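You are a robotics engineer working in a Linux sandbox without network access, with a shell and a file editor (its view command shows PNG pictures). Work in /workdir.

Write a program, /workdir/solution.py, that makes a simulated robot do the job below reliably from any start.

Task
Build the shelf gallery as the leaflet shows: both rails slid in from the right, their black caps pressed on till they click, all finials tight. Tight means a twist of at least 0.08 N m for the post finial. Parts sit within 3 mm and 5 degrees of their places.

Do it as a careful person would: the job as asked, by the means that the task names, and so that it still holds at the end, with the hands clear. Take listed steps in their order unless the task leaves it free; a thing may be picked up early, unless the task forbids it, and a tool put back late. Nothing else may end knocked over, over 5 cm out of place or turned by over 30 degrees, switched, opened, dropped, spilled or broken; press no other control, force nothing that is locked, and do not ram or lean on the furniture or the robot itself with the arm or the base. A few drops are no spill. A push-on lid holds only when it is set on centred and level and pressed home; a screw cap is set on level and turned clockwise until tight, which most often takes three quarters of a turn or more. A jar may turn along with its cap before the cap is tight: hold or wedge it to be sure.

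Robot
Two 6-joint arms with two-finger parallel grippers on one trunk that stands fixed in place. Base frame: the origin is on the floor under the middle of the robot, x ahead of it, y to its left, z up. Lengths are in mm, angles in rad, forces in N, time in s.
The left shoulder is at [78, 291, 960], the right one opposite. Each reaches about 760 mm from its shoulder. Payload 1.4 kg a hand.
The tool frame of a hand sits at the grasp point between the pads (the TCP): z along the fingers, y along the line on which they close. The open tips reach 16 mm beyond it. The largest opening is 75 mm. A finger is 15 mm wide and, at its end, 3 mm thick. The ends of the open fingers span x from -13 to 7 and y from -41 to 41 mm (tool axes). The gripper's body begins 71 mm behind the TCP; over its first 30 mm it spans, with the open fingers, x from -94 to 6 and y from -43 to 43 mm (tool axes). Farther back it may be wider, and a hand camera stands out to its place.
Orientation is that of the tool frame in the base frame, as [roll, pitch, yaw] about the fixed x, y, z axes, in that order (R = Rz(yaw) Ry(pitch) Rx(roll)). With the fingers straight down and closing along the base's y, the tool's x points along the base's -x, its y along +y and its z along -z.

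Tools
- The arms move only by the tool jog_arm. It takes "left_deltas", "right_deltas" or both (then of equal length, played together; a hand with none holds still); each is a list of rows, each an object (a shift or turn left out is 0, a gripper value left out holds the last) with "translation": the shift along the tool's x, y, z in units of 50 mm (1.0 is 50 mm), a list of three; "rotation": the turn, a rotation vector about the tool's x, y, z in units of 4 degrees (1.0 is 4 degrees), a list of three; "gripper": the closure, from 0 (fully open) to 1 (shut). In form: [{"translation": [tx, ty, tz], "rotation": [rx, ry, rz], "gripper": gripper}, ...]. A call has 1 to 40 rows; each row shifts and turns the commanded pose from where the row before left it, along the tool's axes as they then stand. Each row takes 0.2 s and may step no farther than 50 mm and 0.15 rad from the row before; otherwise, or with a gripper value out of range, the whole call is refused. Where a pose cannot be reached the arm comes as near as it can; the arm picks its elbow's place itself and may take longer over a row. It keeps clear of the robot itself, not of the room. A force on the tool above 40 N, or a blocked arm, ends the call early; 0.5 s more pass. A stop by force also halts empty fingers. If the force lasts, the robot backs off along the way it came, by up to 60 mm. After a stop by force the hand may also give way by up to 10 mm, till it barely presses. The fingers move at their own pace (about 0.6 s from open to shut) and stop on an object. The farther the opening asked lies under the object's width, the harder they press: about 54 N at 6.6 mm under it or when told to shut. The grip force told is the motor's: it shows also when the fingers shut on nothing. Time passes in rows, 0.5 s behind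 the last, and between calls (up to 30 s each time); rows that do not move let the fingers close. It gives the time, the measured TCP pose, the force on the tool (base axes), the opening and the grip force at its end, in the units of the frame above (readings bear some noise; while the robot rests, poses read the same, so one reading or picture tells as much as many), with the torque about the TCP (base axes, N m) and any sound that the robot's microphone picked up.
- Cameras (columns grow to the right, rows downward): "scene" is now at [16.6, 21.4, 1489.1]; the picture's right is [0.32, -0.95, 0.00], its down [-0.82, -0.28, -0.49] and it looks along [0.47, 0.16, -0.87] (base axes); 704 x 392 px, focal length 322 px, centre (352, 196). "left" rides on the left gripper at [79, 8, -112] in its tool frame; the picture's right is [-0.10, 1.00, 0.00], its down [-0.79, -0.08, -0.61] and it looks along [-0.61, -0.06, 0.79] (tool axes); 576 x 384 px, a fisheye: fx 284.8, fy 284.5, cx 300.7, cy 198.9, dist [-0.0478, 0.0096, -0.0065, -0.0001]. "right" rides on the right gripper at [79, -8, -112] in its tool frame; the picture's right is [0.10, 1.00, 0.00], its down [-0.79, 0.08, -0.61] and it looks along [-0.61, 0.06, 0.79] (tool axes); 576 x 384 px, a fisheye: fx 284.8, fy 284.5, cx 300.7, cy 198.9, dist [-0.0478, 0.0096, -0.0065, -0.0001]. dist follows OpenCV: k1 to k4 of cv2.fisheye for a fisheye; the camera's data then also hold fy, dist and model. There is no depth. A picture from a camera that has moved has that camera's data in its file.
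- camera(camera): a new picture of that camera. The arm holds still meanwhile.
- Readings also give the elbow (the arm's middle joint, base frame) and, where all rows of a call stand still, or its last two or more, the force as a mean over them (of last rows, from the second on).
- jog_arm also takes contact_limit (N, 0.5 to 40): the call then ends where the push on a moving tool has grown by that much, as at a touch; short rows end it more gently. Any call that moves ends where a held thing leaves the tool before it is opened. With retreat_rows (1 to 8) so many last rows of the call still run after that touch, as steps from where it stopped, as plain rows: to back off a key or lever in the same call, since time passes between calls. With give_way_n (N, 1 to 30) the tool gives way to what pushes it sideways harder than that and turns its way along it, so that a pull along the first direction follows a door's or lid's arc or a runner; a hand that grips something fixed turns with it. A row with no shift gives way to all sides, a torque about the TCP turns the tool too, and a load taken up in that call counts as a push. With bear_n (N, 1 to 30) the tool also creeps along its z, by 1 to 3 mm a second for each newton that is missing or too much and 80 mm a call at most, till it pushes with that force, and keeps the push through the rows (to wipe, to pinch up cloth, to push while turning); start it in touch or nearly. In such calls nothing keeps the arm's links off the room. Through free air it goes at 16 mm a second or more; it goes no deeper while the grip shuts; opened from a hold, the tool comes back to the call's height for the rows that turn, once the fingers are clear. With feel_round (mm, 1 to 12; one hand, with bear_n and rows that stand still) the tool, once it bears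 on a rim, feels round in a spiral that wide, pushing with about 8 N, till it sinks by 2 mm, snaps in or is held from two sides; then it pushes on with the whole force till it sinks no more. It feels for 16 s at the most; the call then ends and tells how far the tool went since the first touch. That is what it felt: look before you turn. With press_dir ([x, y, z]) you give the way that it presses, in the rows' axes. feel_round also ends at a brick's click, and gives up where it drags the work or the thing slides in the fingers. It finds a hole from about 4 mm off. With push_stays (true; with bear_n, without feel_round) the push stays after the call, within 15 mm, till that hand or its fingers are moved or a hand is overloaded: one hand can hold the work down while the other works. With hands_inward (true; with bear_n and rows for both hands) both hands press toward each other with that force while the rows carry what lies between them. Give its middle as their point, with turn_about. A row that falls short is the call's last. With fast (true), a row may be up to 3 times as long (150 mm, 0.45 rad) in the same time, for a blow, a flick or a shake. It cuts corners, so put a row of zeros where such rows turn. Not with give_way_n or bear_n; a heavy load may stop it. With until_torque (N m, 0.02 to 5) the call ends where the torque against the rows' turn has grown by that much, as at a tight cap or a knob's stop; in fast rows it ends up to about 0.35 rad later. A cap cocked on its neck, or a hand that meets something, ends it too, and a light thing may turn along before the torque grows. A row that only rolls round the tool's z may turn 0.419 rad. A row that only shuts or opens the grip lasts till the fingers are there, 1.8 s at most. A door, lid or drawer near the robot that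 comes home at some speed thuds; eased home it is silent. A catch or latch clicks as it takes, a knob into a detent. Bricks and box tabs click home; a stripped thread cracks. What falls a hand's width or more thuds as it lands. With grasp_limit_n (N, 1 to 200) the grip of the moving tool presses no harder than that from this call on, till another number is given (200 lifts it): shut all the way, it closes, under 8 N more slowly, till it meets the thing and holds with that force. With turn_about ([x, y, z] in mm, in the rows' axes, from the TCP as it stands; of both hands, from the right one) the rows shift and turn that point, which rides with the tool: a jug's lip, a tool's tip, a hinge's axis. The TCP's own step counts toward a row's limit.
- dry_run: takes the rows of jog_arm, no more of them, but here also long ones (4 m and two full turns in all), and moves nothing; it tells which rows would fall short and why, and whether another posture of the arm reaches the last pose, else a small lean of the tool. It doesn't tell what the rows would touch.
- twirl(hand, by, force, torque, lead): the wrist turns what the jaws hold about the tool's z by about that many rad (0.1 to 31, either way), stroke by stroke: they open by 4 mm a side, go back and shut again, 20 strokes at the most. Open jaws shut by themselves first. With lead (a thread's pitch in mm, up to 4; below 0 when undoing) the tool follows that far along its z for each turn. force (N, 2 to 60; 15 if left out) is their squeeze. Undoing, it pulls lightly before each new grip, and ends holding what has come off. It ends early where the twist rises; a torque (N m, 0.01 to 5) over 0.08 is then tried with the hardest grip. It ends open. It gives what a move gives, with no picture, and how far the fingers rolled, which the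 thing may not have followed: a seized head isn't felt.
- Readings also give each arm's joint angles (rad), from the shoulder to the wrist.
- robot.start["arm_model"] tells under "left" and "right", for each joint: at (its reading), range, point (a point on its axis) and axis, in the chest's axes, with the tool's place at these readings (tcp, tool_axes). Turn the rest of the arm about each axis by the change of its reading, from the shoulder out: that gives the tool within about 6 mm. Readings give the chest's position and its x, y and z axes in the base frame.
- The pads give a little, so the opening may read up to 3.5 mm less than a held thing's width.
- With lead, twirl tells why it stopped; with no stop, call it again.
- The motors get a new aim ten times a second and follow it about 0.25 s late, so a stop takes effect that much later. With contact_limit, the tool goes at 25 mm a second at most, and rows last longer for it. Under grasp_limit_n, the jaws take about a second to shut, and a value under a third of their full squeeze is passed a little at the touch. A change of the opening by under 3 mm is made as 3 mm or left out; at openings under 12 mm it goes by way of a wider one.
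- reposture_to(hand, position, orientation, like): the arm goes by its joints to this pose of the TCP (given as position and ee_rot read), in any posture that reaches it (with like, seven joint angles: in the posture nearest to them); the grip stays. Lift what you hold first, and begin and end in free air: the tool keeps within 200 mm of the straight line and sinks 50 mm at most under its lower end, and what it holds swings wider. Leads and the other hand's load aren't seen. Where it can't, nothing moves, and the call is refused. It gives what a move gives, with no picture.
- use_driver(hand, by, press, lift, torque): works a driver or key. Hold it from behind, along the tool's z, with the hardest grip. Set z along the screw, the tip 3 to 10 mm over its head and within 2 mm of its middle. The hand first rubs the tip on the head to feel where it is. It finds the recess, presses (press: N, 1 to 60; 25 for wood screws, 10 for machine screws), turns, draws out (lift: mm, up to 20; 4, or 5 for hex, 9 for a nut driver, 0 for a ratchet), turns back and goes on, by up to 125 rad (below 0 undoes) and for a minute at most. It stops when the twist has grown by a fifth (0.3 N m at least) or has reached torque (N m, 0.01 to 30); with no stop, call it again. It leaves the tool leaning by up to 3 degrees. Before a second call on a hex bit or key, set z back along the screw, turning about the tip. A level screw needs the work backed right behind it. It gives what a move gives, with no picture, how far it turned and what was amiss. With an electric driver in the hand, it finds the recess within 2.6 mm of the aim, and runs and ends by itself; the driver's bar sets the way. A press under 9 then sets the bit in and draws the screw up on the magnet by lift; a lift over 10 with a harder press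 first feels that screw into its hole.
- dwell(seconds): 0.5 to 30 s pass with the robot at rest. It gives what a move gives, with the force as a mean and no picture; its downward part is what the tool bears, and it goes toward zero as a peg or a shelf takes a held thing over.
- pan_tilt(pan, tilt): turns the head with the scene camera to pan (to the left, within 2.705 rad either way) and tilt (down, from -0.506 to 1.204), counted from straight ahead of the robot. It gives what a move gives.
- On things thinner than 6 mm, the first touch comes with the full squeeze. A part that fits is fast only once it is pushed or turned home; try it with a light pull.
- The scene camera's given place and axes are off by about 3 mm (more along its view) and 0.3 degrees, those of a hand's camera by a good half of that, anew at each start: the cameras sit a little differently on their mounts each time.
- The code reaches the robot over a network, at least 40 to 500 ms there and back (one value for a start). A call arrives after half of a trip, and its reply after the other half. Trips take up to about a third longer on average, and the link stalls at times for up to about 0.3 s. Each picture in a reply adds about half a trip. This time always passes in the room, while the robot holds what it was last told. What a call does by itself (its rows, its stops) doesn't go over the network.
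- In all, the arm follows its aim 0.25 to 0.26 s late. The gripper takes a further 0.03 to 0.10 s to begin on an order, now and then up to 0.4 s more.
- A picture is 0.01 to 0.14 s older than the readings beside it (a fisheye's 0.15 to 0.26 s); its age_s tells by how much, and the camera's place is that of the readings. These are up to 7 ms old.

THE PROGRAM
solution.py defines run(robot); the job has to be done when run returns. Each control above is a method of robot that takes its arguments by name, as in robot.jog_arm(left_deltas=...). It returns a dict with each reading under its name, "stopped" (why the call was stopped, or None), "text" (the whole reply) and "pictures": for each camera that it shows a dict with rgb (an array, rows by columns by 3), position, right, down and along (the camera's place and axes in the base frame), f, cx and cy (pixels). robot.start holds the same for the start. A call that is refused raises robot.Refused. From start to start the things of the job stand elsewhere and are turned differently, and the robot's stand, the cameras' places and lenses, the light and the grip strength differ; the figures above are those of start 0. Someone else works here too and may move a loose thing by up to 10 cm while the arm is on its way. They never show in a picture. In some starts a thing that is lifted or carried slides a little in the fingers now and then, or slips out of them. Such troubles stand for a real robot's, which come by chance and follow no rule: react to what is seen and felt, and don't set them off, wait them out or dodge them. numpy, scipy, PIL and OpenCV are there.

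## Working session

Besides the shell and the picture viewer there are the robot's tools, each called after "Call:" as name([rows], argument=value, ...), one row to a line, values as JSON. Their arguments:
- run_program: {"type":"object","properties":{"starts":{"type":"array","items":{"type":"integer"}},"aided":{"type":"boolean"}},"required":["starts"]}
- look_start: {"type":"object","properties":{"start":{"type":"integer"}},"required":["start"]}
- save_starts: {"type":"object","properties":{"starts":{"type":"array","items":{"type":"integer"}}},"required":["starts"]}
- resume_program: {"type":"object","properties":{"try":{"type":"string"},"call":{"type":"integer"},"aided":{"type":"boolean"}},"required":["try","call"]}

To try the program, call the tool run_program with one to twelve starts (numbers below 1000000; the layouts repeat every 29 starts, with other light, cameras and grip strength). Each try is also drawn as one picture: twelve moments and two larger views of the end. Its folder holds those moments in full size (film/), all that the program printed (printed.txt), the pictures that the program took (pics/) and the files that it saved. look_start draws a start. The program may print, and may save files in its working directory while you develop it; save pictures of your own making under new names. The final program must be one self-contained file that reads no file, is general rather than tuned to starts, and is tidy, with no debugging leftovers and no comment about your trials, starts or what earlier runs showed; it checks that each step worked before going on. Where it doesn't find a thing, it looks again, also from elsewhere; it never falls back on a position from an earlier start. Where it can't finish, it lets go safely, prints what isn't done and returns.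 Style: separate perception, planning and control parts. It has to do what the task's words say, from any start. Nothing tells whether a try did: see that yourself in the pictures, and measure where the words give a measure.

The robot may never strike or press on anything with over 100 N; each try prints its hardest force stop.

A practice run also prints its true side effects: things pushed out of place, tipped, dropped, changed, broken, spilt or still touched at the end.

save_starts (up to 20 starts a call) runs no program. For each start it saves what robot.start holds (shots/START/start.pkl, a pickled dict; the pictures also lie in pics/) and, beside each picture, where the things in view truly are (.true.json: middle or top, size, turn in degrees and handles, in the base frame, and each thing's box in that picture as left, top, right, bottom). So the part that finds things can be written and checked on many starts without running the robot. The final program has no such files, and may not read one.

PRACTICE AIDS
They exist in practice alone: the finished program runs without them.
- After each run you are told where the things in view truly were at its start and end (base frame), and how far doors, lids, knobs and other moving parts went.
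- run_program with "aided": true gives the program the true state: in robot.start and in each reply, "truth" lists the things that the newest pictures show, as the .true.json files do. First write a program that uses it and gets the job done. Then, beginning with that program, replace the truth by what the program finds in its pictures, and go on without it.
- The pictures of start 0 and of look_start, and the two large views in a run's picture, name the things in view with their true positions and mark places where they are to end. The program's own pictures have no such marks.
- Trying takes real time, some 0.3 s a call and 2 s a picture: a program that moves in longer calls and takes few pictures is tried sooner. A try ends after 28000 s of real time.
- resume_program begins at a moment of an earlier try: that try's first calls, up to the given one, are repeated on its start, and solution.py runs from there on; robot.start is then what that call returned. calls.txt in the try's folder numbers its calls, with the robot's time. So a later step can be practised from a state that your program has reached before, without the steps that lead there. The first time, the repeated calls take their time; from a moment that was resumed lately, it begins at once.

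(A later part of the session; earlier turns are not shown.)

```bash
cd /workdir && cat src/scene.py src/parts.py
```

```text
# ----------------------------------------------------------------------------
# Perception: the things on the table, and refining their poses from views
# ----------------------------------------------------------------------------
SURE, LIKELY = 0.62, 0.45


class Stance:
    """A way in which a part rests. Cut at `level` over the ground it shows a length by width footprint;
    `poses` are those that the part may have with that footprint on the origin and along x."""

    def __init__(self, name, level, footprint, poses, on_table=False):
        self.name, self.level, self.footprint, self.poses, self.on_table = name, level, footprint, poses, on_table


def upright(*turns):
    return [pose(rot_z(math.radians(a))) for a in turns]


def lying(middle, height, droop, turns=(0, 180), spins=(0,)):
    """Poses on the side, with the point `middle` of the axis at `height` and the far end `droop` degrees down."""
    axes = [rot_z(math.radians(a)) @ rot_y(math.radians(90 + droop)) @ rot_z(math.radians(b))
            for a in turns for b in spins]
    return [pose(R, UP * height - R[:, 2] * middle) for R in axes]


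class Kind:
    """`top` is the height of the face on which parts may rest, for kinds that have one."""

    def __init__(self, name, shape, count, stances, top=None):
        self.name, self.shape, self.count, self.stances, self.top = name, shape, count, stances, top


BOARD = Kind("board", BOARD_SHAPE, 1, [Stance("flat", 22, (400, 140), upright(0, 180), True)], BOARD_TOP)
HOLDER = Kind("post holder", HOLDER_SHAPE, 1, [Stance("flat", 22, (130, 110), upright(0, 90), True)], 24.0)
RAIL_REST = Kind("rail rest", RAIL_REST_SHAPE, 1, [Stance("flat", 8, (220, 90), upright(0), True)], 6.0)
CAP_REST = Kind("cap rest", CAP_REST_SHAPE, 1, [Stance("flat", 8, (90, 40), upright(0), True)], 8.4)
RAIL = Kind("rail", RAIL_SHAPE, 2, [Stance("racked", 20, (360, 8), lying(RAIL_LENGTH / 2, 20, 0), True),
                                    Stance("lying", 6, (360, 8), lying(RAIL_LENGTH / 2, 6, 0.6))])
POST = Kind("post", POST_SHAPE, 5, [Stance("upright", 60, (20, 20), upright(0, 30, 60, 90, 120, 150)),
                                    Stance("lying", 12, (88, 20), lying(46, 10.6, 2.9, spins=(0, 90)))])
FINIAL = Kind("finial", FINIAL_SHAPE, 5, [Stance("lying", 10, (32, 20), lying(16, 10, 5.5, range(0, 360, 45))),
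                                          Stance("upright", 12, (22, 22), upright(0))])
CAP = Kind("cap", CAP_SHAPE, 2, [Stance("lying", 8, (24, 15), lying(12, 7.6, 0, range(0, 360, 45))),
                                 Stance("upright", 12, (16, 16), upright(0))])
HEAD = Kind("rail's head", HEAD_SHAPE, 2, [])


class Thing:
    """A part or fixture. It rests in a stance, or rides with its `parent`: the board, or an arm.
    `seat` is the place on the board in which it sits, or into which it is going."""

    def __init__(self, kind, T, stance=None):
        self.kind, self.shape, self.stance = kind, kind.shape, stance
        self.parent, self.local, self.seat = None, T, None

    @property
    def pose(self):
        return self.local if self.parent is None else self.parent.pose @ self.local

    @pose.setter
    def pose(self, T):
        self.local = T if self.parent is None else inverse(self.parent.pose) @ T

    @property
    def middle(self):
        return apply(self.pose, self.shape.middle)

    def attach(self, parent):
        T = self.pose
        self.parent = parent
        self.pose = T


class Freedom:
    """How far a thing may be from its believed pose: spreads of shift (mm) and turn (degrees) in a pivot frame."""

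    def __init__(self, thing, shift, turn, pivot=None):
        self.thing, self.spread = thing, np.concatenate([shift, np.radians(turn)])
        self.pivot = pose(p=thing.middle) if pivot is None else pivot


class Survey:
    """The poses of some things that fit a few views best. `commit` takes them over."""

    CAMERA_SPREAD = vec(0.7, 0.7, 0.7, 0.003, 0.003, 0.003)

    def __init__(self, views, freedoms, things, reaches=(8, 4, 2.5), spacing=4.0):
        self.views, self.freedoms = views, freedoms
        self.believed = {thing: thing.pose for thing in list(things) + [f.thing for f in freedoms]}
        self.slots = {f.thing: k for k, f in enumerate(freedoms)}
        self.moving = [t for t in self.believed if t in self.slots or t.parent in self.slots]
        self.pairs = [(k, thing) for k, view in enumerate(views) for thing in self.moving if view.may_show(thing)]
        sightings = [Sighting(views[k].picture, thing.shape, lambda x, k=k, t=thing: self._seen(k, t, x),
                              lambda x, k=k, t=thing: self._others(k, t, x)) for k, thing in self.pairs]
        cameras = [self.CAMERA_SPREAD * (1 if view.model is views[0].model else 3) for view in views[1:]]
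        prior = np.concatenate([f.spread for f in freedoms] + cameras)
        self.fit = Fit(sightings, prior, reaches=reaches, spacing=spacing)

    def pose_of(self, thing, x=None):
        x = self.fit.x if x is None else x
        T = self.believed[thing]
        for mover in (thing, thing.parent):
            if mover in self.slots:
                k = self.slots[mover]
                pivot = self.freedoms[k].pivot
                T = pivot @ twist(x[6 * k:6 * k + 6]) @ inverse(pivot) @ T
        return T

    def _from_base(self, k, x):
        at = 6 * (len(self.freedoms) + k - 1)
        return self.views[k].from_base if k == 0 else twist(x[at:at + 6]) @ self.views[k].from_base

    def _seen(self, k, thing, x):
        return self._from_base(k, x) @ self.pose_of(thing, x)

    def _others(self, k, thing, x):
        from_base = self._from_base(k, x)
        bodies = [(t.shape, self.pose_of(t, x)) for t in self.believed if t is not thing] + self.views[k].occluders
        return [(shape, from_base @ T) for shape, T in bodies]

    def support(self, thing):
        """The share that the pictures bear out of the visible edges of a thing and of what is fixed to it,
        and how many samples these make."""
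        rows = [(s, e) for (_, t), s, e in zip(self.pairs, self.fit.support, self.fit.extent)
                if t is thing or t.parent is thing and t not in self.slots]
        support, extent = np.sum(rows, axis=0) if rows else (0.0, 0.0)
        return support / max(extent, 1e-6), extent

    def filling(self, thing):
        """The share of the thing's visible area that has its material's colour."""
        total, count = 0.0, 1e-6
        for k, view in enumerate(self.views):
            if (k, thing) in self.pairs:
                v, u = np.nonzero(silhouette(view.lens, [(thing.shape, self._seen(k, thing, self.fit.x))]))
                every = slice(None, None, len(u) // 400 + 1)
                uv = np.column_stack([u, v])[every][view.picture.blocked[v, u][every] == 0]
                bodies = [(thing.shape, self._seen(k, thing, self.fit.x))] + self._others(k, thing, self.fit.x)
                uv = uv[first_hit(bodies, view.lens.rays(uv))[1] == 0]
                total += view.picture.looks_like(thing.shape.material)[uv[:, 1], uv[:, 0]].sum()
                count += len(uv)
        return total / count

    def confirms(self, thing, share=0.5, extent=12):
        found, length = self.support(thing)
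        return found > share and length > extent

    def commit(self):
        poses = {thing: self.pose_of(thing) for thing in self.moving}
        for thing in sorted(poses, key=lambda t: t.parent is not None):
            thing.pose = poses[thing]


def search(views, things, part, starts, freedoms):
    """The survey that shows a part best, begun from one pose after the other till there is no doubt.

    `freedoms()` gives the freedoms for the part as it then lies."""
    def survey_from(T):
        part.pose = T
        survey = Survey(views, freedoms(), things, (12, 6, 3.5, 2.5))
        share, extent = survey.support(part)
        return (share - 0.35) * extent, survey

    was = part.pose
    merit, best = survey_from(was)
    for T in starts:
        if best.confirms(part, SURE):
            break
        rival, survey = survey_from(T)
        if rival > max(1.2 * merit, 3):
            merit, best = survey_from(survey.pose_of(part))
    part.pose = was
    return best


class Seat:
    """A part's place in the board's frame. The part comes out of it along `way`."""

    def __init__(self, name, kind, T):
        self.name, self.kind, self.pose = name, kind, T
        self.way = T[:3, 2] * (-1 if kind is RAIL else 1)

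    def at(self, out, spin=0.0):
        return shifted(self.pose, out * self.way) @ pose(rot_z(spin))

    def out(self, local):
        return (local - self.pose)[:3, 3] @ self.way


POST_SEATS = [Seat("post %d" % (k + 1), POST, pose(p=socket - UP * TENON)) for k, socket in enumerate(SOCKETS)]
FINIAL_SEATS = [Seat("finial %d" % (k + 1), FINIAL, seat.at(POST_TOP)) for k, seat in enumerate(POST_SEATS)]
RAIL_SEATS = [Seat(name + " rail", RAIL, pose(rot_y(-math.pi / 2), SOCKETS[-1] + vec(POST_WIDTH / 2 + RAIL_HEAD, 0, z - TENON)))
              for name, z in zip(("lower", "upper"), POST_HOLES)]
CAP_SEATS = [Seat("cap of the " + seat.name, CAP, seat.at(CAP_DEPTH - RAIL_LENGTH)) for seat in RAIL_SEATS]


def board_about(board, point):
    return Freedom(board, (3, 3, 2), (0.25, 0.25, 0.4), pose(p=point))


def sight_in_seat(views, things, part, outs):
    """How far a part stands out of its seat, searched for from each of `outs`; None if it isn't there."""
    board, seat, found = part.parent, part.seat, [(LIKELY, None)]
    for out in outs:
        probe = Thing(HEAD if part.kind is RAIL else part.kind, seat.at(out))
        probe.parent = board
        freedoms = [board_about(board, probe.middle), Freedom(probe, (0.8, 0.8, 4), (0.7, 0.7, 2.5), probe.pose)]
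        survey = Survey(views, freedoms, [t for t in things if t is not part], (10, 6, 3.5, 2.5))
        share, extent = survey.support(probe)
        if extent > 6 and survey.confirms(board):
            merit = share * min(survey.filling(probe) / 0.6, 1.0)
            found.append((merit, seat.out(inverse(survey.pose_of(board)) @ survey.pose_of(probe))))
    return max(found, key=lambda entry: entry[0])[1]


# ----------------------------------------------------------------------------
# Perception: finding things in overhead maps made from several views
# ----------------------------------------------------------------------------
class Overhead:
    """A grid over the table on which the views vote for materials."""

    def __init__(self, views, low, high, cell):
        self.views, self.cell = views, cell
        self.xy = np.stack(np.meshgrid(*[np.arange(a, b, cell) for a, b in zip(low, high)], indexing="ij"), -1)

    def votes(self, material, z, explained=()):
        """From -1 to 1 per cell, for its point at height z; things in `explained` don't count."""
        points = np.dstack([self.xy, np.broadcast_to(z, self.xy.shape[:2])]).astype(np.float32)
        total, weight = 0.0, 0.02
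        for view in self.views:
            clear = 1 - np.maximum(view.picture.blocked, view.mask_of(explained, view.from_base, 2))
            clear[[0, -1]], clear[:, [0, -1]] = 0, 0
            seen = apply(view.from_base.astype(np.float32), points)
            uv = view.lens.project(seen)
            w = read_along(clear, uv) * (seen[..., 2] > 0) * (300 / np.linalg.norm(seen, axis=-1).clip(200)) ** 2
            total = total + w * (2 * read_along(view.picture.looks_like(material), uv) - 1)
            weight = weight + w
        return (total / weight).astype(np.float32)

    def places(self, votes, length, width, most):
        """The best few (score, x, y, turn) for a footprint with the material inside and not around it."""
        rim = max(8.0, 0.12 * width)
        half = int((math.hypot(length, width) / 2 + rim) / self.cell) + 2
        x, y = np.indices((2 * half + 1,) * 2) * self.cell - half * self.cell
        best, best_turn = np.full(votes.shape, -1.0), np.zeros(votes.shape)
        count = 1 if length == width else int(np.clip(math.pi * length / min(width, 40), 8, 120))
        for turn in np.arange(count) * math.pi / count:
            u, v = x * math.cos(turn) + y * math.sin(turn), y * math.cos(turn) - x * math.sin(turn)
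            out = np.maximum(np.abs(u) - length / 2, np.abs(v) - width / 2)
            inside, around = ramp(out, 0, -self.cell), (out > 2) & (out < rim + 2)
            kernel = (0.6 * inside / inside.sum() - 0.4 * around / around.sum()).astype(np.float32)
            score = cv2.filter2D(votes, -1, kernel, borderType=cv2.BORDER_CONSTANT)
            best_turn[score > best], best = turn, np.maximum(best, score)
        found = []
        while len(found) < most and best.max() > 0.2:
            at = np.unravel_index(best.argmax(), best.shape)
            found.append((best[at], *self.xy[at], best_turn[at]))
            local = (self.xy - self.xy[at]) @ rot_z(best_turn[at])[:2, :2]
            best[(np.abs(local) < vec(length, width) * 0.7 + 4).all(-1)] = -1
        return found


def ground_height(things, xy):
    """Height of what lies under the points: the table, or the top of a fixture."""
    z = np.full(np.shape(xy)[:-1], TABLE_Z)
    for thing in things:
        if thing.kind.top is not None:
            local = (xy - thing.pose[:2, 3]) @ thing.pose[:2, :2]
            z[(np.abs(local) < thing.shape.corners.max(0)[:2]).all(-1)] = TABLE_Z + thing.kind.top
    return z


def best_views(views, thing, count):
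    """The views that show most of a thing, each from a different direction."""
    corners = apply(thing.pose, thing.shape.corners[::max(len(thing.shape.corners) // 16, 1)])
    worth = np.array([view.shows(corners).mean() / np.linalg.norm(view.camera[:3, 3] - thing.middle) for view in views])
    sights = np.array([unit(view.camera[:3, 3] - thing.middle) for view in views])
    chosen = []
    while len(chosen) < count and worth.max() > 0:
        k = worth.argmax()
        chosen.append(views[k])
        worth = worth * (1 - 0.5 * ramp(sights @ sights[k], 0.8, 1.0))
        worth[k] = 0
    return chosen


def try_place(views, things, kind, stance, place, slack):
    """The best-fitting thing of a kind at a place on the table, as a list of at most one (merit, thing)."""
    _, x, y, turn = place
    z = TABLE_Z if stance.on_table else float(ground_height(things, vec(x, y)))
    swing = min(20.0, 600 * slack / stance.footprint[0])
    tilt = 0.3 if kind.top else 1.5
    best = None
    for local in stance.poses:
        thing = Thing(kind, pose(rot_z(turn), vec(x, y, z)) @ local, stance)
        chosen = best_views(views, thing, 4)
        if chosen:
            freedom = Freedom(thing, (5 * slack, 5 * slack, 1.5 * slack), (tilt * slack, tilt * slack, swing))
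            survey = Survey(chosen, [freedom], things, (10 * slack, 6, 3.5, 2.5), 5.0)
            share, extent = survey.support(thing)
            if extent > 12 and (best is None or share > best[0]):
                best = share, thing, survey
    if best is None:
        return []
    share, thing, survey = best
    survey.commit()
    return [(share * min(survey.filling(thing) / 0.6, 1.0), thing)]


def find(views, things, kind, wanted, area, slack=1.0):
    """Up to `wanted` things of a kind that the views show in an area (two corners), besides the known `things`."""
    overhead = Overhead(views, *area, 2.0 if kind.top is None else 4.0)
    material, tried = kind.shape.material, []
    ground = ground_height(things, overhead.xy)

    def best(least):
        chosen = []
        for merit, thing in sorted(tried, key=lambda entry: -entry[0]):
            if merit > least and not any(overlap(thing, other) for other in list(things) + chosen):
                chosen.append(thing)
        return chosen[:wanted]

    for stance in kind.stances:
        explained = [(t.shape, t.pose) for t in list(things) + best(SURE) if t.shape.material == material]
        votes = overhead.votes(material, stance.level + (TABLE_Z if stance.on_table else ground), explained)
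        for place in overhead.places(votes, *stance.footprint, wanted - len(best(SURE)) + 3):
            tried += try_place(views, list(things) + best(SURE), kind, stance, place, slack)
            if len(best(SURE)) == wanted:
                return best(SURE)
    return best(LIKELY)


def board_guesses(views):
    """Rough poses of the board, either way round, from views of arms that aren't calibrated yet."""
    overhead = Overhead(views, (150, -500), (950, 700), 4.0)
    places = overhead.places(overhead.votes("board", TABLE_Z + BOARD_TOP), *BOARD.stances[0].footprint, 1)
    return [pose(rot_z(turn), vec(x, y, TABLE_Z)) @ local for _, x, y, turn in places for local in BOARD.stances[0].poses]


def refind_board(views, things, board):
    """Follows the board, with what is fitted to it, to where the views show it. Returns whether they do."""
    was, found = board.pose, []
    moved = [T for T in board_guesses(views) if T[:3, 0] @ was[:3, 0] > 0]
    for board.pose in [was] + moved:
        survey = Survey(best_views(views, board, 6), [Freedom(board, (10, 10, 1), (0.1, 0.1, 3))], things, (20, 10, 5, 2.5), 6.0)
        found.append((survey.support(board)[0], survey.pose_of(board)))
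    share, T = max(found, key=lambda entry: entry[0])
    board.pose = pose(rot_z(math.atan2(T[1, 0], T[0, 0])), vec(T[0, 3], T[1, 3], TABLE_Z)) if share > LIKELY else was
    return share > LIKELY


def table_area(views):
    """Two corners of the table top: the largest patch of its colour."""
    overhead = Overhead(views, (100, -800), (1100, 1000), 8.0)
    votes = cv2.blur(overhead.votes("table", TABLE_Z), (3, 3))
    _, labels, stats, _ = cv2.connectedComponentsWithStats((votes > -0.2).astype(np.uint8) & (votes != 0))
    xy = overhead.xy[labels == 1 + stats[1:, cv2.CC_STAT_AREA].argmax()]
    return np.percentile(xy, 0.5, axis=0) - 15, np.percentile(xy, 99.5, axis=0) + 15


def overlap(a, b):
    """Whether two things claim the same room."""
    return min(b.shape.distance(apply(inverse(b.pose), a.middle)), a.shape.distance(apply(inverse(a.pose), b.middle))) < 1.0


class Clutter:
    """Height map of what stands on the table besides the kit. The leaflet leans away from the robot."""

    CELL, SLOPE, HIGHEST = 6.0, 1.4, 270.0

    def __init__(self, views, things, area):
        self.low = area[0] + 45
        overhead = Overhead(views, self.low, area[1] - 45, self.CELL)
        foreign = overhead.votes("table", TABLE_Z, [(t.shape, t.pose) for t in things]) < -0.6
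        foreign = cv2.morphologyEx(foreign.astype(np.uint8), cv2.MORPH_OPEN, np.ones((9, 9), np.uint8))
        foreign[-1] = 1
        behind = np.maximum.accumulate(cv2.dilate(foreign, np.ones((5, 5), np.uint8)), axis=0)
        self.heights = TABLE_Z + np.minimum(np.cumsum(behind, axis=0) * self.CELL * self.SLOPE, self.HIGHEST)

    def height(self, xy):
        cell = np.clip(((xy - self.low) / self.CELL).round().astype(int), 0, np.array(self.heights.shape) - 1)
        return self.heights[cell[..., 0], cell[..., 1]]


# ----------------------------------------------------------------------------
# Perception: the kit's parts and the gripper, in their own frames (mm)
# ----------------------------------------------------------------------------
TABLE_Z = 730.0
BOARD_TOP = 24.0
SOCKETS = np.array([(x, -45.0, BOARD_TOP) for x in (-160.0, -80.0, 0.0, 80.0, 160.0)])
TENON, POST_WIDTH, POST_TOP, STUD_TOP = 17.0, 16.0, 87.2, 95.2
POST_HOLES = (38.2, 70.5)
RAIL_LENGTH, RAIL_HEAD = 363.0, 7.5
CAP_LENGTH, CAP_DEPTH = 24.0, 14.5
FINIAL_WIDTH, THREAD_LENGTH, THREAD_PITCH = 20.4, 6.0, 1.0


def socket_mark(centre, side=12.3):
    return centre + vec((-1, -1, 0), (1, -1, 0), (1, 1, 0), (-1, 1, 0)) * side / 2, UP, DARK_MARK


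def hole_mark(sign, height):
    return ring(6.4, 0, 16)[:, [2, 0, 1]] + vec(sign * POST_WIDTH / 2, 0, height), vec(sign, 0, 0), ANY_MARK


def slab(material, length, width, height, marks=()):
    return Shape(material, [box((-length / 2, length / 2), (-width / 2, width / 2), (0, height))], marks)


# The board's x runs towards the leaflet's right. Posts and finials have z from their foot up, with a post's
# holes along x; a rail has z from its head to its tip, a cap from its mouth to its closed end.
BOARD_SHAPE = slab("board", 400, 140, BOARD_TOP, [socket_mark(s) for s in SOCKETS])
POST_SHAPE = Shape("brass", [square_bar(11.4, 0, TENON), square_bar(23.5, TENON, 20.5),
                             square_bar(POST_WIDTH, 20.5, POST_TOP), turned((2.6, POST_TOP), (2.6, STUD_TOP), count=12)],
                   [hole_mark(s, h) for s in (1, -1) for h in POST_HOLES])
FINIAL_SHAPE = Shape("brass", [turned((10.2, 0), (10.2, 13.2)), ball(9.2, 22.6)], [(ring(4.1, 0, 12), -UP, ANY_MARK)])
RAIL_SHAPE = Shape("brass", [turned((7.8, 0), (7.8, RAIL_HEAD)),
                             turned((3.9, RAIL_HEAD), (3.9, RAIL_LENGTH - 4), (2, RAIL_LENGTH), count=16)])
HEAD_SHAPE = Shape("brass", RAIL_SHAPE.solids[:1])
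CAP_SHAPE = Shape("black", [turned((7.6, 0), (7.6, 19.5), (4.7, CAP_LENGTH))])
HOLDER_SHAPE = slab("wood", 130, 110, 24)
CAP_REST_SHAPE = slab("wood", 90, 40, 9.5)
RAIL_REST_SHAPE = Shape("wood", [box((-110, 110), (-45, 45), (0, 6))] +
                        [box((94 * s, 106 * s), (-42, 42), (6, 17)) for s in (1, -1)])


def finger_shape(sign):
    def level(z, front, back, thickness):
        return [(x, y * sign, z) for x in (front, back) for y in (0, thickness)]
    tip, knee, heel = level(14.5, 6.5, -4.4, 3), level(-11, 6.6, -24.4, 7.2), level(-50, 6.8, -44, 23.1)
    return Shape("black", [Solid(tip + knee), Solid(knee + heel)])


FINGERS = {s: finger_shape(s) for s in (1, -1)}
FINGER_ROOTS = {s: Shape("black", [box((-60, 8), (0, 25 * s), (-66, -48))]) for s in (1, -1)}
SLIDES = {s: Shape("black", [box((-60, 8), (-36 * s, 25 * s), (-70, -62))]) for s in (1, -1)}
PALM = Shape("black", [box((-85, -18), (-50, 50), (-125, -68))])
CAMERA_MOUNT = {side: pose(rot_z(s * 0.0975) @ vec((0, -0.7907, -0.6122), (1, 0, 0), (0, -0.6122, 0.7907)),
                           vec(79.0, s * 7.7, -113.1)) for side, s in (("left", 1), ("right", -1))}


def finger_bodies(gap):
    """The fingers as (shape, pose in tool axes) at an opening."""
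    return [(FINGERS[s], pose(p=vec(0, s * gap / 2, 0))) for s in (1, -1)]


def hand_bodies(side, gap):
    """What its own camera sees of the gripper behind the fingers."""
    at = {s: pose(p=vec(0, s * gap / 2, 0)) for s in (1, -1)}
    near = 1 if side == "left" else -1
    return [(FINGER_ROOTS[1], at[1]), (FINGER_ROOTS[-1], at[-1]), (SLIDES[near], at[near]), (PALM, np.eye(4))]


def silhouette(lens, bodies, grow=0):
    """Mask of the (shape, pose in camera axes) bodies, widened by `grow` pixels."""
    mask = np.zeros((lens.height, lens.width), np.uint8)
    for shape, T in bodies:
        for solid in shape.solids:
            for piece in solid.slices:
                piece = apply(T, piece)
                piece = piece[piece[:, 2] > 5]
                if len(piece) > 2:
                    uv = np.clip(lens.project(piece), -2000, 2000)
                    cv2.fillConvexPoly(mask, cv2.convexHull(np.round(uv * 16).astype(np.int32)), 1, shift=4)
    if grow:
        mask = cv2.dilate(mask, cv2.getStructuringElement(cv2.MORPH_ELLIPSE, (2 * grow + 1, 2 * grow + 1)))
    return mask
```

```bash
cd /workdir && cat src/room.py x/util.py x/extra.py
```

```text
# ----------------------------------------------------------------------------
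# Planning: clearances, and routes between postures
# ----------------------------------------------------------------------------
def beads_along(*heights_and_radii):
    """Balls (x, y, z, radius) on a part's axis, which stand in for it in clearance checks."""
    return np.array([(0, 0, z, r) for z, r in heights_and_radii], float)


BEADS = {POST: beads_along((7, 7.5), (19, 14), *[(z, 11) for z in (31, 43, 55, 67, 79)], (91, 5)),
         FINIAL: beads_along((7, 11), (22.6, 9.2)),
         CAP: beads_along((7, 8), (17, 8)),
         RAIL: beads_along((4, 8), *[(z, 4.5) for z in np.arange(15, RAIL_LENGTH, 8)])}
FINGER_SOLIDS = FINGERS[1].solids + FINGER_ROOTS[1].solids
CAMERA_BODY = Solid([(x, y, z) for x, z in ((86, -101), (100, -120), (81, -136), (66, -117)) for y in (-20, 20)])
HAND_SOLIDS = [box((-94, 8), (-48, 48), (-125, -66)), box((-84, -4), (-40, 40), (-200, -125)),
               box((0, 78), (-16, 16), (-150, -112)), CAMERA_BODY]
HAND_SHAPE = Shape("black", HAND_SOLIDS)
FINGER_PROBES = np.array([(x, y, z) for z, back, thick in ((16, -4.4, 3), (8, -9.5, 4), (0, -15, 5.4), (-11, -24.4, 7.2),
                                                           (-24, -31, 13), (-37, -38, 18), (-50, -60, 25))
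                          for x in (7, back) for y in (0, thick)])
HAND_PROBES = np.vstack([s.corners for s in HAND_SOLIDS] +
                        [[(x, y, -66) for x in (-94, -60, -26, 8) for y in (-48, -16, 16, 48)]])
HAND_BEADS = vec((-65, 0, -95, 58), (-20, 0, -95, 58), (40, 0, -130, 30), (84, 0, -120, 30))
LINK_RADIUS = 66.0
ROBOT_BLOCKS = [(pose(p=vec(40, 0, 815)), vec(123, 453, 33)), (pose(p=vec(0, 0, 1200)), vec(50, 50, 360))] + \
               [(pose(p=base - 35 * UP), vec(52, 52, 80)) for base in ARM_BASE.values()]


def carried(T, points):
    """Points (k, 3) under each of the poses (n, 4, 4)."""
    return points @ T[..., :3, :3].swapaxes(-1, -2) + T[..., None, :3, 3]


def placed_beads(T, beads):
    points = carried(T, beads[:, :3])
    return np.concatenate([points, np.broadcast_to(beads[:, 3:], points.shape[:-1] + (1,))], -1)


def bead_gap(a, b):
    """Least distance between the balls a (n, k, 4) and the balls b (m, 4), for each n."""
    square = (a[..., :3] ** 2).sum(-1)[..., None] + (b[:, :3] ** 2).sum(-1) - 2 * a[..., :3] @ b[:, :3].T
    return (np.sqrt(np.maximum(square, 0)) - a[..., 3:] - b[:, 3]).min((1, 2), initial=1e3)


def link_beads(side, q):
    """Balls along the upper arm, the forearm and the wrist, for postures (n, 6)."""
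    def limb(length, angle):
        return length * np.column_stack([np.sin(angle) * np.cos(q[:, 0]), np.sin(angle) * np.sin(q[:, 0]), np.cos(angle)])
    shoulder = ARM_BASE[side] + limb(SHOULDER_OUT, math.pi / 2 + 0 * q[:, 0])
    elbow = shoulder + limb(UPPER_ARM, q[:, 1])
    knuckle = elbow + limb(FOREARM[2], q[:, 1] + q[:, 2] - math.pi / 2)
    wrist = knuckle + limb(FOREARM[0], q[:, 1] + q[:, 2])
    centre = wrist + limb(WRIST_DROP, q[:, 1:4].sum(1))
    points = np.stack([shoulder + t * (elbow - shoulder) for t in (0.4, 0.6, 0.8, 1)] +
                      [knuckle + t * (wrist - knuckle) for t in (0, 0.25, 0.5, 0.75, 1)] + [centre], 1)
    return np.concatenate([points, np.full(points.shape[:2] + (1,), LINK_RADIUS)], -1)


class Room:
    """What one arm has to keep clear of: things, clutter, the table, the robot and, if given, the other arm."""

    TIP_LEEWAY = 4.0

    def __init__(self, model, things, clutter, other=None):
        self.model, self.clutter = model, clutter
        self.blocks = list(ROBOT_BLOCKS)
        beads = [np.zeros((0, 4))]
        for thing in things:
            if thing.kind in BEADS:
                beads.append(placed_beads(thing.pose, BEADS[thing.kind]))
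            else:
                self.blocks += [(thing.pose @ pose(p=s.middle), np.ptp(s.corners, axis=0) / 2) for s in thing.shape.solids]
        self.other = np.zeros((0, 4))
        if other is not None:
            fingers = [(x, s * (other.gap / 2 + y), z, r) for s in (1, -1)
                       for x, y, z, r in ((0, 2, 8, 10), (-8, 3, -10, 18), (-20, 10, -42, 32))]
            self.other = np.vstack([placed_beads(other.pose, np.vstack([HAND_BEADS, fingers])),
                                    link_beads(other.side, other.q[None] + other.model.offsets)[0]])
        self.beads = np.vstack(beads + [self.other])

    def above_ground(self, points):
        """Distance of points from the table, the clutter, the fixtures and the robot's stand."""
        gap = points[..., 2] - self.clutter.height(points[..., :2])
        for T, half in self.blocks:
            out = np.abs(apply(inverse(T), points)) - half
            gap = np.minimum(gap, np.linalg.norm(np.maximum(out, 0), axis=-1) + np.minimum(out.max(-1), 0))
        return gap

    def hand_clearance(self, tools, gap):
        """Room around the hand at tool poses (n, 4, 4); the fingertips count as a little farther off the ground."""
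        probes = np.vstack([FINGER_PROBES * vec(1, s, 1) + vec(0, s * gap / 2, 0) for s in (1, -1)] + [HAND_PROBES])
        clear = (self.above_ground(carried(tools, probes)) + self.TIP_LEEWAY * (probes[:, 2] > 4)).min(1)
        at = tools[:, :3, 3]
        near = self.beads[np.linalg.norm(self.beads[:, :3] - np.clip(self.beads[:, :3], at.min(0), at.max(0)), axis=1) < 280]
        local = (near[:, :3] - at[:, None]) @ tools[:, :3, :3]
        beyond = np.abs(local[..., 1]) - gap / 2
        folded = np.stack([local[..., 0], np.maximum(beyond, 0), local[..., 2]], -1)
        distance = np.min([s.distance(folded) for s in FINGER_SOLIDS], axis=0)
        distance = np.where(beyond < 0, np.hypot(distance, beyond), distance)
        distance = np.min([distance] + [s.distance(local) for s in HAND_SOLIDS], axis=0)
        return np.minimum(clear, (distance - near[:, 3]).min(1, initial=1e3))

    def part_clearance(self, kind, poses):
        beads = placed_beads(poses, BEADS[kind])
        return np.minimum((self.above_ground(beads[..., :3]) - beads[..., 3]).min(1), bead_gap(beads, self.beads))

    def link_clearance(self, q):
        return bead_gap(link_beads(self.model.side, q + self.model.offsets), self.other)

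    def other_clearance(self, tools):
        """Room between the other arm and this one, at tool poses (n, 4, 4)."""
        postures = np.nan_to_num(self.model.rough_joints(tools))
        return np.minimum(self.link_clearance(postures), bead_gap(placed_beads(tools, HAND_BEADS), self.other))

    def clearance(self, q, gap, held=None):
        """Room around the arm and what it holds, at postures (n, 6)."""
        tools = np.array([self.model.tool(one, 0.0) for one in q])
        clear = np.minimum(self.hand_clearance(tools, gap), self.link_clearance(q))
        return clear if held is None else np.minimum(clear, self.part_clearance(held.kind, tools @ held.local))


JOINT_LEVERS = vec(450, 450, 350, 220, 160, 130)
TRAVEL_CLEARANCE = 25.0


def joint_steps(waypoints, step):
    out = [waypoints[0]]
    for a, b in zip(waypoints, waypoints[1:]):
        out += list(np.linspace(a, b, int(np.abs(b - a).max() / step) + 2)[1:])
    return np.array(out)


def postures_above(model, q):
    """Postures with the tool turned as at q, but higher and, where need be, nearer to the robot."""
    T = model.tool(q)
    found = []
    for rise in (25, 70, 130, 200):
        tools = np.array([shifted(T, rise * UP - back * heading(q[0])) for back in range(0, 200, 20)])
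        postures = model.rough_joints(tools)
        found += list(postures[joint_margin(postures) > 0.04][:1])
    back = np.array([shifted(T, -d * T[:3, 2]) for d in (40, 100)])
    return found + [p for p in model.rough_joints(back) if joint_margin(p) > 0.04]


def hub_postures(model):
    tools = [pose(tool_down(bearing + turn, 0.25), ARM_BASE[model.side] + 370 * heading(bearing) + 20 * UP)
             for bearing in np.radians(np.arange(-60, 61, 30)) for turn in (-1.3, 0, 1.3)]
    return [q for q in model.rough_joints(np.array(tools)) if joint_margin(q) > 0.04]


def plan_route(room, start, goal, gap, held=None):
    """Waypoints (postures) of a short way from start to goal that keeps clear, or None."""
    nodes = np.array([start, goal] + postures_above(room.model, start) + postures_above(room.model, goal) +
                     hub_postures(room.model))
    cost = np.linalg.norm((nodes[:, None] - nodes) * JOINT_LEVERS, axis=-1) + 30
    at_ends = room.clearance(nodes[:2], gap, held)
    checked = set()
    for _ in range(150):
        _, previous = dijkstra(cost, indices=0, return_predecessors=True)
        if previous[1] < 0:
            break
        chain = [1]
        while chain[0] != 0:
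            chain.insert(0, previous[chain[0]])
        for edge in zip(chain, chain[1:]):
            if edge not in checked:
                path = joint_steps(nodes[list(edge)], 0.025)
                from_ends = np.linalg.norm((path[:, None] - nodes[:2]) * JOINT_LEVERS, axis=-1)
                needed = np.minimum((at_ends - 2.5 + 0.08 * from_ends).min(1), TRAVEL_CLEARANCE)
                if (room.clearance(path, gap, held) < needed).any():
                    cost[edge] = np.inf
                    break
                checked.add(edge)
        else:
            return list(nodes[chain[1:]])
    return None


def insight(eyes, focus):
    """What views from the eyes (..., 3) tell of a point's place, as information matrices."""
    sight = focus - eyes
    square = (sight ** 2).sum(-1)[..., None, None]
    return (np.eye(3) - sight[..., :, None] * sight[..., None, :] / square) * 180 ** 2 / np.maximum(square, 150 ** 2)


def doubt(information, axis):
    """The error (about mm) that is left of a point's place, mainly across an axis."""
    weights = np.eye(3) - 0.8 * np.outer(axis, axis)
    return np.sqrt(np.einsum("ij,...ji", weights, np.linalg.inv(information + 0.03 * np.eye(3))) / 2)


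def share_seen(eye, points, bodies):
    return (first_hit([(shape, shifted(T, -eye)) for shape, T in bodies], points - eye, 0.5)[0] >= 1).mean()


def plan_lookouts(room, present, points, bodies, known, axis):
    """Tool poses from which the camera, looking past the bodies, adds most to what is `known` of some points.

    Returns the best few, each with what will be known then."""
    model, focus = room.model, points.mean(0)
    bearing = bearing_of(focus, model.side)
    tools = [present]
    for turn, lean, aside in itertools.product(range(-120, 121, 15), (-15, 0, 15, 30, 45, 60), (-0.55, 0, 0.55)):
        R = tool_down(bearing + math.radians(turn), math.radians(lean))
        tools += [pose(R, focus - R @ (model.mount[:3, 3] + reach * unit(vec(ahead, aside, 1))))
                  for reach in (170, 210, 260, 320, 400) for ahead in (-0.16, -0.38)]
    tools = np.array(tools)
    q = model.rough_joints(tools)
    seen = (focus - tools[:, :3, 3])[:, None] @ tools[:, :3, :3] - model.mount[:3, 3]
    ahead, aside = (seen[:, 0, k] / seen[:, 0, 2] for k in (0, 1))
    usable = (joint_margin(q) > 0.08) & (seen[:, 0, 2] > 0) & (np.abs(ahead + 0.27) < 0.17) & (np.abs(aside) < 0.7)
    tools, q = tools[usable], q[usable]
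    eyes = (tools @ model.mount)[:, :3, 3]
    gains = insight(eyes, focus)
    extra = 1 + 0.2 * np.abs(aside[usable]) + 0.15 * (np.flatnonzero(usable) > 0) + 0.3 * ramp(joint_margin(q), 0.35, 0.1)
    cost = doubt(known + gains, axis) * extra
    cost[np.minimum(room.hand_clearance(tools, 75.0), room.link_clearance(q)) < 28] = np.inf
    found = []
    for k in np.argsort(cost)[:min(np.isfinite(cost).sum(), 120)]:
        then = known + gains[k] * share_seen(eyes[k], points, bodies) ** 3
        found.append((doubt(then, axis) * extra[k], tools[k], then))
    return [entry[1:] for entry in sorted(found, key=lambda entry: entry[0])[:6]]

import pickle,os,sys,time,traceback,builtins
np.set_printoptions(precision=1,suppress=True,linewidth=200)
KINDS_={k.name:k for k in (BOARD,HOLDER,RAIL_REST,CAP_REST,RAIL,POST,FINIAL,CAP)}
SEATS_={s.name:s for s in POST_SEATS+RAIL_SEATS+CAP_SEATS+FINIAL_SEATS}
_R=[None]
def print(*a,**k):
    with open('log.txt','a') as f: builtins.print('[%d]'%(_R[0].n if _R[0] else 0),*a,file=f,**k)
class Counting:
    def __init__(s,robot): s.r=robot; s.start=robot.start; s.n=0; s.pics=0; s.Refused=robot.Refused; s.t=0; s.truth=[]; s.board=None; _R[0]=s
    def __getattr__(s,k):
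        f=getattr(s.r,k)
        def g(**kw):
            s.n+=1; s.pics+=k=='camera'; r=f(**kw); s.t=r.get('time',s.t)
            if k=='camera' and 'truth' in r:
                s.truth=r['truth']; s.board=next((t for t in s.truth if 'board' in t['name']),s.board)
            for l in r['text'].split('\n'):
                if any(w in l for w in ('click','thud','crack','heard','sound','out of reach','leant','left the')) or (r.get('stopped') and 'stopped' in l and 'torque grew' not in l): print('   !',l[:110])
            return r
        return g
def true_off(seat):
    s=_R[0]
    if not s.board: return ''
    B=pose(rot_z(math.radians(s.board['yaw'])),vec(*s.board['centre'])-12*UP); name={POST:'gallery post',RAIL:'gallery rail',CAP:'rail end cap',FINIAL:'post finial'}[seat.kind]
    m=apply(seat.pose,seat.kind.shape.middle); c=[(apply(inverse(B),t['centre'])-m,t) for t in s.truth if t['name']==name]
    if not c: return 'unseen'
    d,t=min(c,key=lambda e:np.linalg.norm(e[0])); return 'TRUE %s yaw %.0f tilt %s board %s'%(d,wrap(t['yaw']-s.board['yaw'],180),t.get('tilt'),s.board['centre'][:2])
def save_state(b,name):
    idx={t:k for k,t in enumerate(b.things)}
    th=[(t.kind.name,t.local,t.stance and t.stance.name,None if t.parent is None else (idx[t.parent] if t.parent in idx else t.parent.side),t.seat and t.seat.name) for t in b.things]
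    pickle.dump(dict(things=th,area=b.area,cl=b.clutter.__dict__,n=b.robot.n,fast=[s.name for s in b.fast],tours=b.tours,arms={s:dict(x=a.model.x,mount=a.model.mount,aim=a.aim,bias=a.bias,tint=a.table_tint) for s,a in b.arms.items()}),open(name,'wb'))
def load_state(b,name):
    d=pickle.load(open(name,'rb')); K=KINDS_
    b.things=[Thing(K[n],T,next((s for s in K[n].stances if s.name==st),None)) for n,T,st,_,_ in d['things']]
    for t,(_,_,_,p,seat) in zip(b.things,d['things']):
        t.seat=SEATS_.get(seat)
        if p is not None: t.parent=b.things[p] if isinstance(p,int) else b.arms[p]
        if isinstance(p,str): b.arms[p].held=t
    b.board=b.things[0]; b.area=d['area']; b.clutter=Clutter.__new__(Clutter); b.clutter.__dict__.update(d['cl'])
    b.fast={SEATS_[n] for n in d['fast']}; b.tours=d['tours']
    if hasattr(b,'robot'): b.robot.n=d.get('n',0)
    for s,a in b.arms.items():
        e=d['arms'][s]; a.model.set(e['x']); a.model.mount=e['mount']; a.model.calibrated=True; a.aim=e['aim']; a.bias=e['bias']; a.note(a.reply); a.table_tint=e['tint']
def d6(A,B):
    x=untwist(inverse(A)@B); return np.concatenate([x[:3],np.degrees(x[3:])])
def crop_(v,from_base,p,bodies,half=55,size=400,occ=()):
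    c=apply(from_base,p); uv=v.lens.project(c); s=size/(2*half*285/np.linalg.norm(c))
    A=np.array([[-s,0,size/2+s*uv[0]],[0,-s,size/2+s*uv[1]]])
    im=cv2.warpAffine(np.clip(v.picture.rgb*1.2,0,255).astype('u1'),A,(size,size),flags=cv2.INTER_CUBIC)
    for k,(sh,T) in enumerate(bodies):
        if np.linalg.norm(apply(T,sh.middle)-p)>sh.radius+half*1.5: continue
        m=EdgeMatches(v.picture,sh,from_base@T,[(a,from_base@t) for j,(a,t) in enumerate(list(bodies)+list(occ)) if j!=k],2.5,2.5)
        for q,w in zip(m.uv,m.pull(np.zeros(len(m.uv)),1.0)[1]): cv2.circle(im,tuple(np.round((A@[*q,1])*16).astype(int).tolist()),16,(0,255,255) if w>0.3 else (255,0,0),-1,cv2.LINE_AA,4)
    return im
_n=[0]
def savecrops(ims,name):
    from PIL import Image
    _n[0]+=1; Image.fromarray(np.hstack(ims)).save(f'my_{_n[0]:03d}_{name}.jpg',quality=88); return _n[0]
def instrument(robot):
    init=Survey.__init__; look=Arm.look
    def look2(s,*a,**k):
        v=look(s,*a,**k); v.index=robot.pics; return v
    Arm.look=look2
    def init2(s,views,freedoms,things,*a,**k):
        init(s,views,freedoms,things,*a,**k); who=sys._getframe(1).f_code.co_name
        if who in('try_place','survey_from') or not views: return
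        report(s,who,a,k)
    def report(s,who,a=(),k={}):
        views,freedoms=s.views,s.freedoms
        f=freedoms[-1]; p=freedoms[0].pivot[:3,3] if len(freedoms)>1 else f.thing.middle
        n=savecrops([crop_(v,s._from_base(j,s.fit.x),p,[(t.shape,s.pose_of(t)) for t in s.believed],occ=v.occluders) for j,v in enumerate(views)],who+'_'+f.thing.kind.name.replace(' ','_').replace("'",''))
        x=s.fit.x.reshape(-1,6)*[1,1,1,57.3,57.3,57.3]
        print(f'    #{n} {who}',views[0].model.side[0],' '.join('%s %.2f/%d %s'%(g.thing.kind.name,*s.support(g.thing),x[j]) for j,g in enumerate(freedoms)),'cams',*[np.round(np.linalg.norm(r[:3]),1) for r in x[len(freedoms):]])
        T=list(s.believed)
        pickle.dump(dict(views=[(v.index,v.model.side,v.q,v.gap,v.picture.tint,[T_ for _,T_ in v.occluders],v.model.x,v.model.mount) for v in views],things=[(t.kind.name,s.believed[t],T.index(t.parent) if t.parent in s.believed else None) for t in T],freedoms=[(T.index(g.thing),g.spread,g.pivot) for g in freedoms],args=(a,k)),open(f'sv_{n:03d}.pkl','wb'))
    Survey.__init__=init2
    global search
    search0=search
    def search(views,things,part,*a):
        s=search0(views,things,part,*a); report(s,sys._getframe(1).f_code.co_name); d=d6(part.pose,s.pose_of(part)); e=np.linalg.norm(apply(s.pose_of(part),part.shape.middle)-part.middle)
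        if e>6: print('   MOVED',part.kind.name,'%.1f'%e,d)
        if part.parent is not None and part.parent is not things[0] and robot.board:
            B=pose(rot_z(math.radians(robot.board['yaw'])),vec(*robot.board['centre'])-12*UP); m=apply(inverse(s.pose_of(things[0]))@s.pose_of(part),part.shape.middle)
            c=[m-apply(inverse(B),t['centre']) for t in robot.truth if part.kind.name in t['name']]
            if c: print('    # held err',min(c,key=np.linalg.norm))
        return s
    swing=Arm.swing
    def swing2(s,P,*a,**k):
        q0=s.q; swing(s,P,*a,**k); e=np.degrees(s.q-P[-1])
        if np.abs(e).max()>2.5: print('  OFF',s.side,e,'goal',np.degrees(P[-1]),s.force)
        if np.abs(e).max()>12: print(s.reply["text"][-400:])
    Arm.swing=swing2
    insp=Bench.inspect
    def insp2(s,arm,part):
        seat=part.seat
        try: out=insp(s,arm,part); print('  inspect %s %.1f'%(seat.name,out),true_off(seat)); return out
        except Astray: print('  inspect',seat.name,'NONE',true_off(seat)); raise
    Bench.inspect=insp2
    surv=Bench.survey
    def surv2(s):
        surv(s); print('SURVEY',{k.name:sum(t.kind is k for t in s.things) for k in KINDS_.values()},'board',s.board.pose[:2,3],'%.1f'%math.degrees(math.atan2(s.board.pose[1,0],s.board.pose[0,0])))
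        if not s.fast: save_state(s,'ck_%d.pkl'%robot.n)
    Bench.survey=surv2
    take=Handler.take
    def take2(s,t,arm,grasp,*a):
        print('  take',t.kind.name,t.stance and t.stance.name,t.middle,arm.side,'lean %.0f'%math.degrees(math.acos(-(t.pose@grasp)[2,2])),a); take(s,t,arm,grasp,*a)
    sd=Handler.set_down
    def sd2(s,arm,*a):
        t=arm.held; sd(s,arm,*a); print('  set down',t.kind.name,t.stance.name,t.middle)
    Handler.set_down=sd2
    Handler.take=take2
    fin=Job.finish
    def fin2(s,seat):
        if seat in _skip: _skip.discard(seat); return True
        ok=fin(s,seat); print('DONE' if ok else 'FAILED',seat.name,'t=%.0f'%robot.t,true_off(seat)); save_state(s,'ck_%d.pkl'%robot.n); return ok
    Job.finish=fin2
    if 'EXTRA' in globals(): EXTRA(robot)
    rec=Job.recover
    def rec2(s,trouble,tried):
        tb=traceback.extract_tb(trouble.__traceback__); print('SETBACK in',' '.join(f.name for f in tb[1:])); rec(s,trouble,tried)
    Job.recover=rec2
_skip=set(); _run=run
def run(robot):
    robot=Counting(robot); instrument(robot)
    if robot.start.get('time',0)>1:
        init=Job.__init__; surv=Job.survey
        def init2(s,r): init(s,r); load_state(s,RESUME); _skip.update(s.fast)
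        def surv2(s): Job.survey=surv
        Job.__init__=init2; Job.survey=surv2
        gather=Job.gather; Job.gather=lambda s: None if s.fast else gather(s)
    try: _run(robot)
    except Exception: print('CRASH',traceback.format_exc())
    builtins.print(open('log.txt').read().split('\n')[-2][:200])

def true_local(names):
    s=_R[0]; B=pose(rot_z(math.radians(s.board['yaw'])),vec(*s.board['centre'])-12*UP)
    return [(t['name'][-6:],apply(inverse(B),t['centre']).round(1).tolist(),round(wrap(t['yaw']-s.board['yaw'],180)),t.get('tilt')) for t in s.truth if any(n in t['name'] for n in names) and np.abs(apply(inverse(B),t['centre'])[1]+45)<30]
def EXTRA(robot):
    pr=Arm.press; N=[0]
    def pr2(s,*pushes,**k):
        if len(pushes)<4: return pr(s,*pushes,**k)
        B=sys._getframe(1).f_locals['frame']
        for p in pushes+(pushes[-1].times(0.3),):
            pr(s,p,**k); robot.camera(camera=s.side); m=lambda T: apply(inverse(B)@T@s.held.local,POST_SHAPE.middle)
            raw=solve_joints(s.side,s.read)
            print('want',m(p.tool),'believed',m(s.pose),'noflex',m(s.model.tool(raw)),min(true_local(['post']),key=lambda e:np.linalg.norm(e[1]-m(s.pose)))[1:],robot.board['centre'],'lag',np.degrees(raw-solve_joints(s.side,s.aim)),s.force@B[:3,:3])
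        N[0]+=1
        if N[0]>=NPOST: raise SystemError
    Arm.press=pr2
NPOST=1
```

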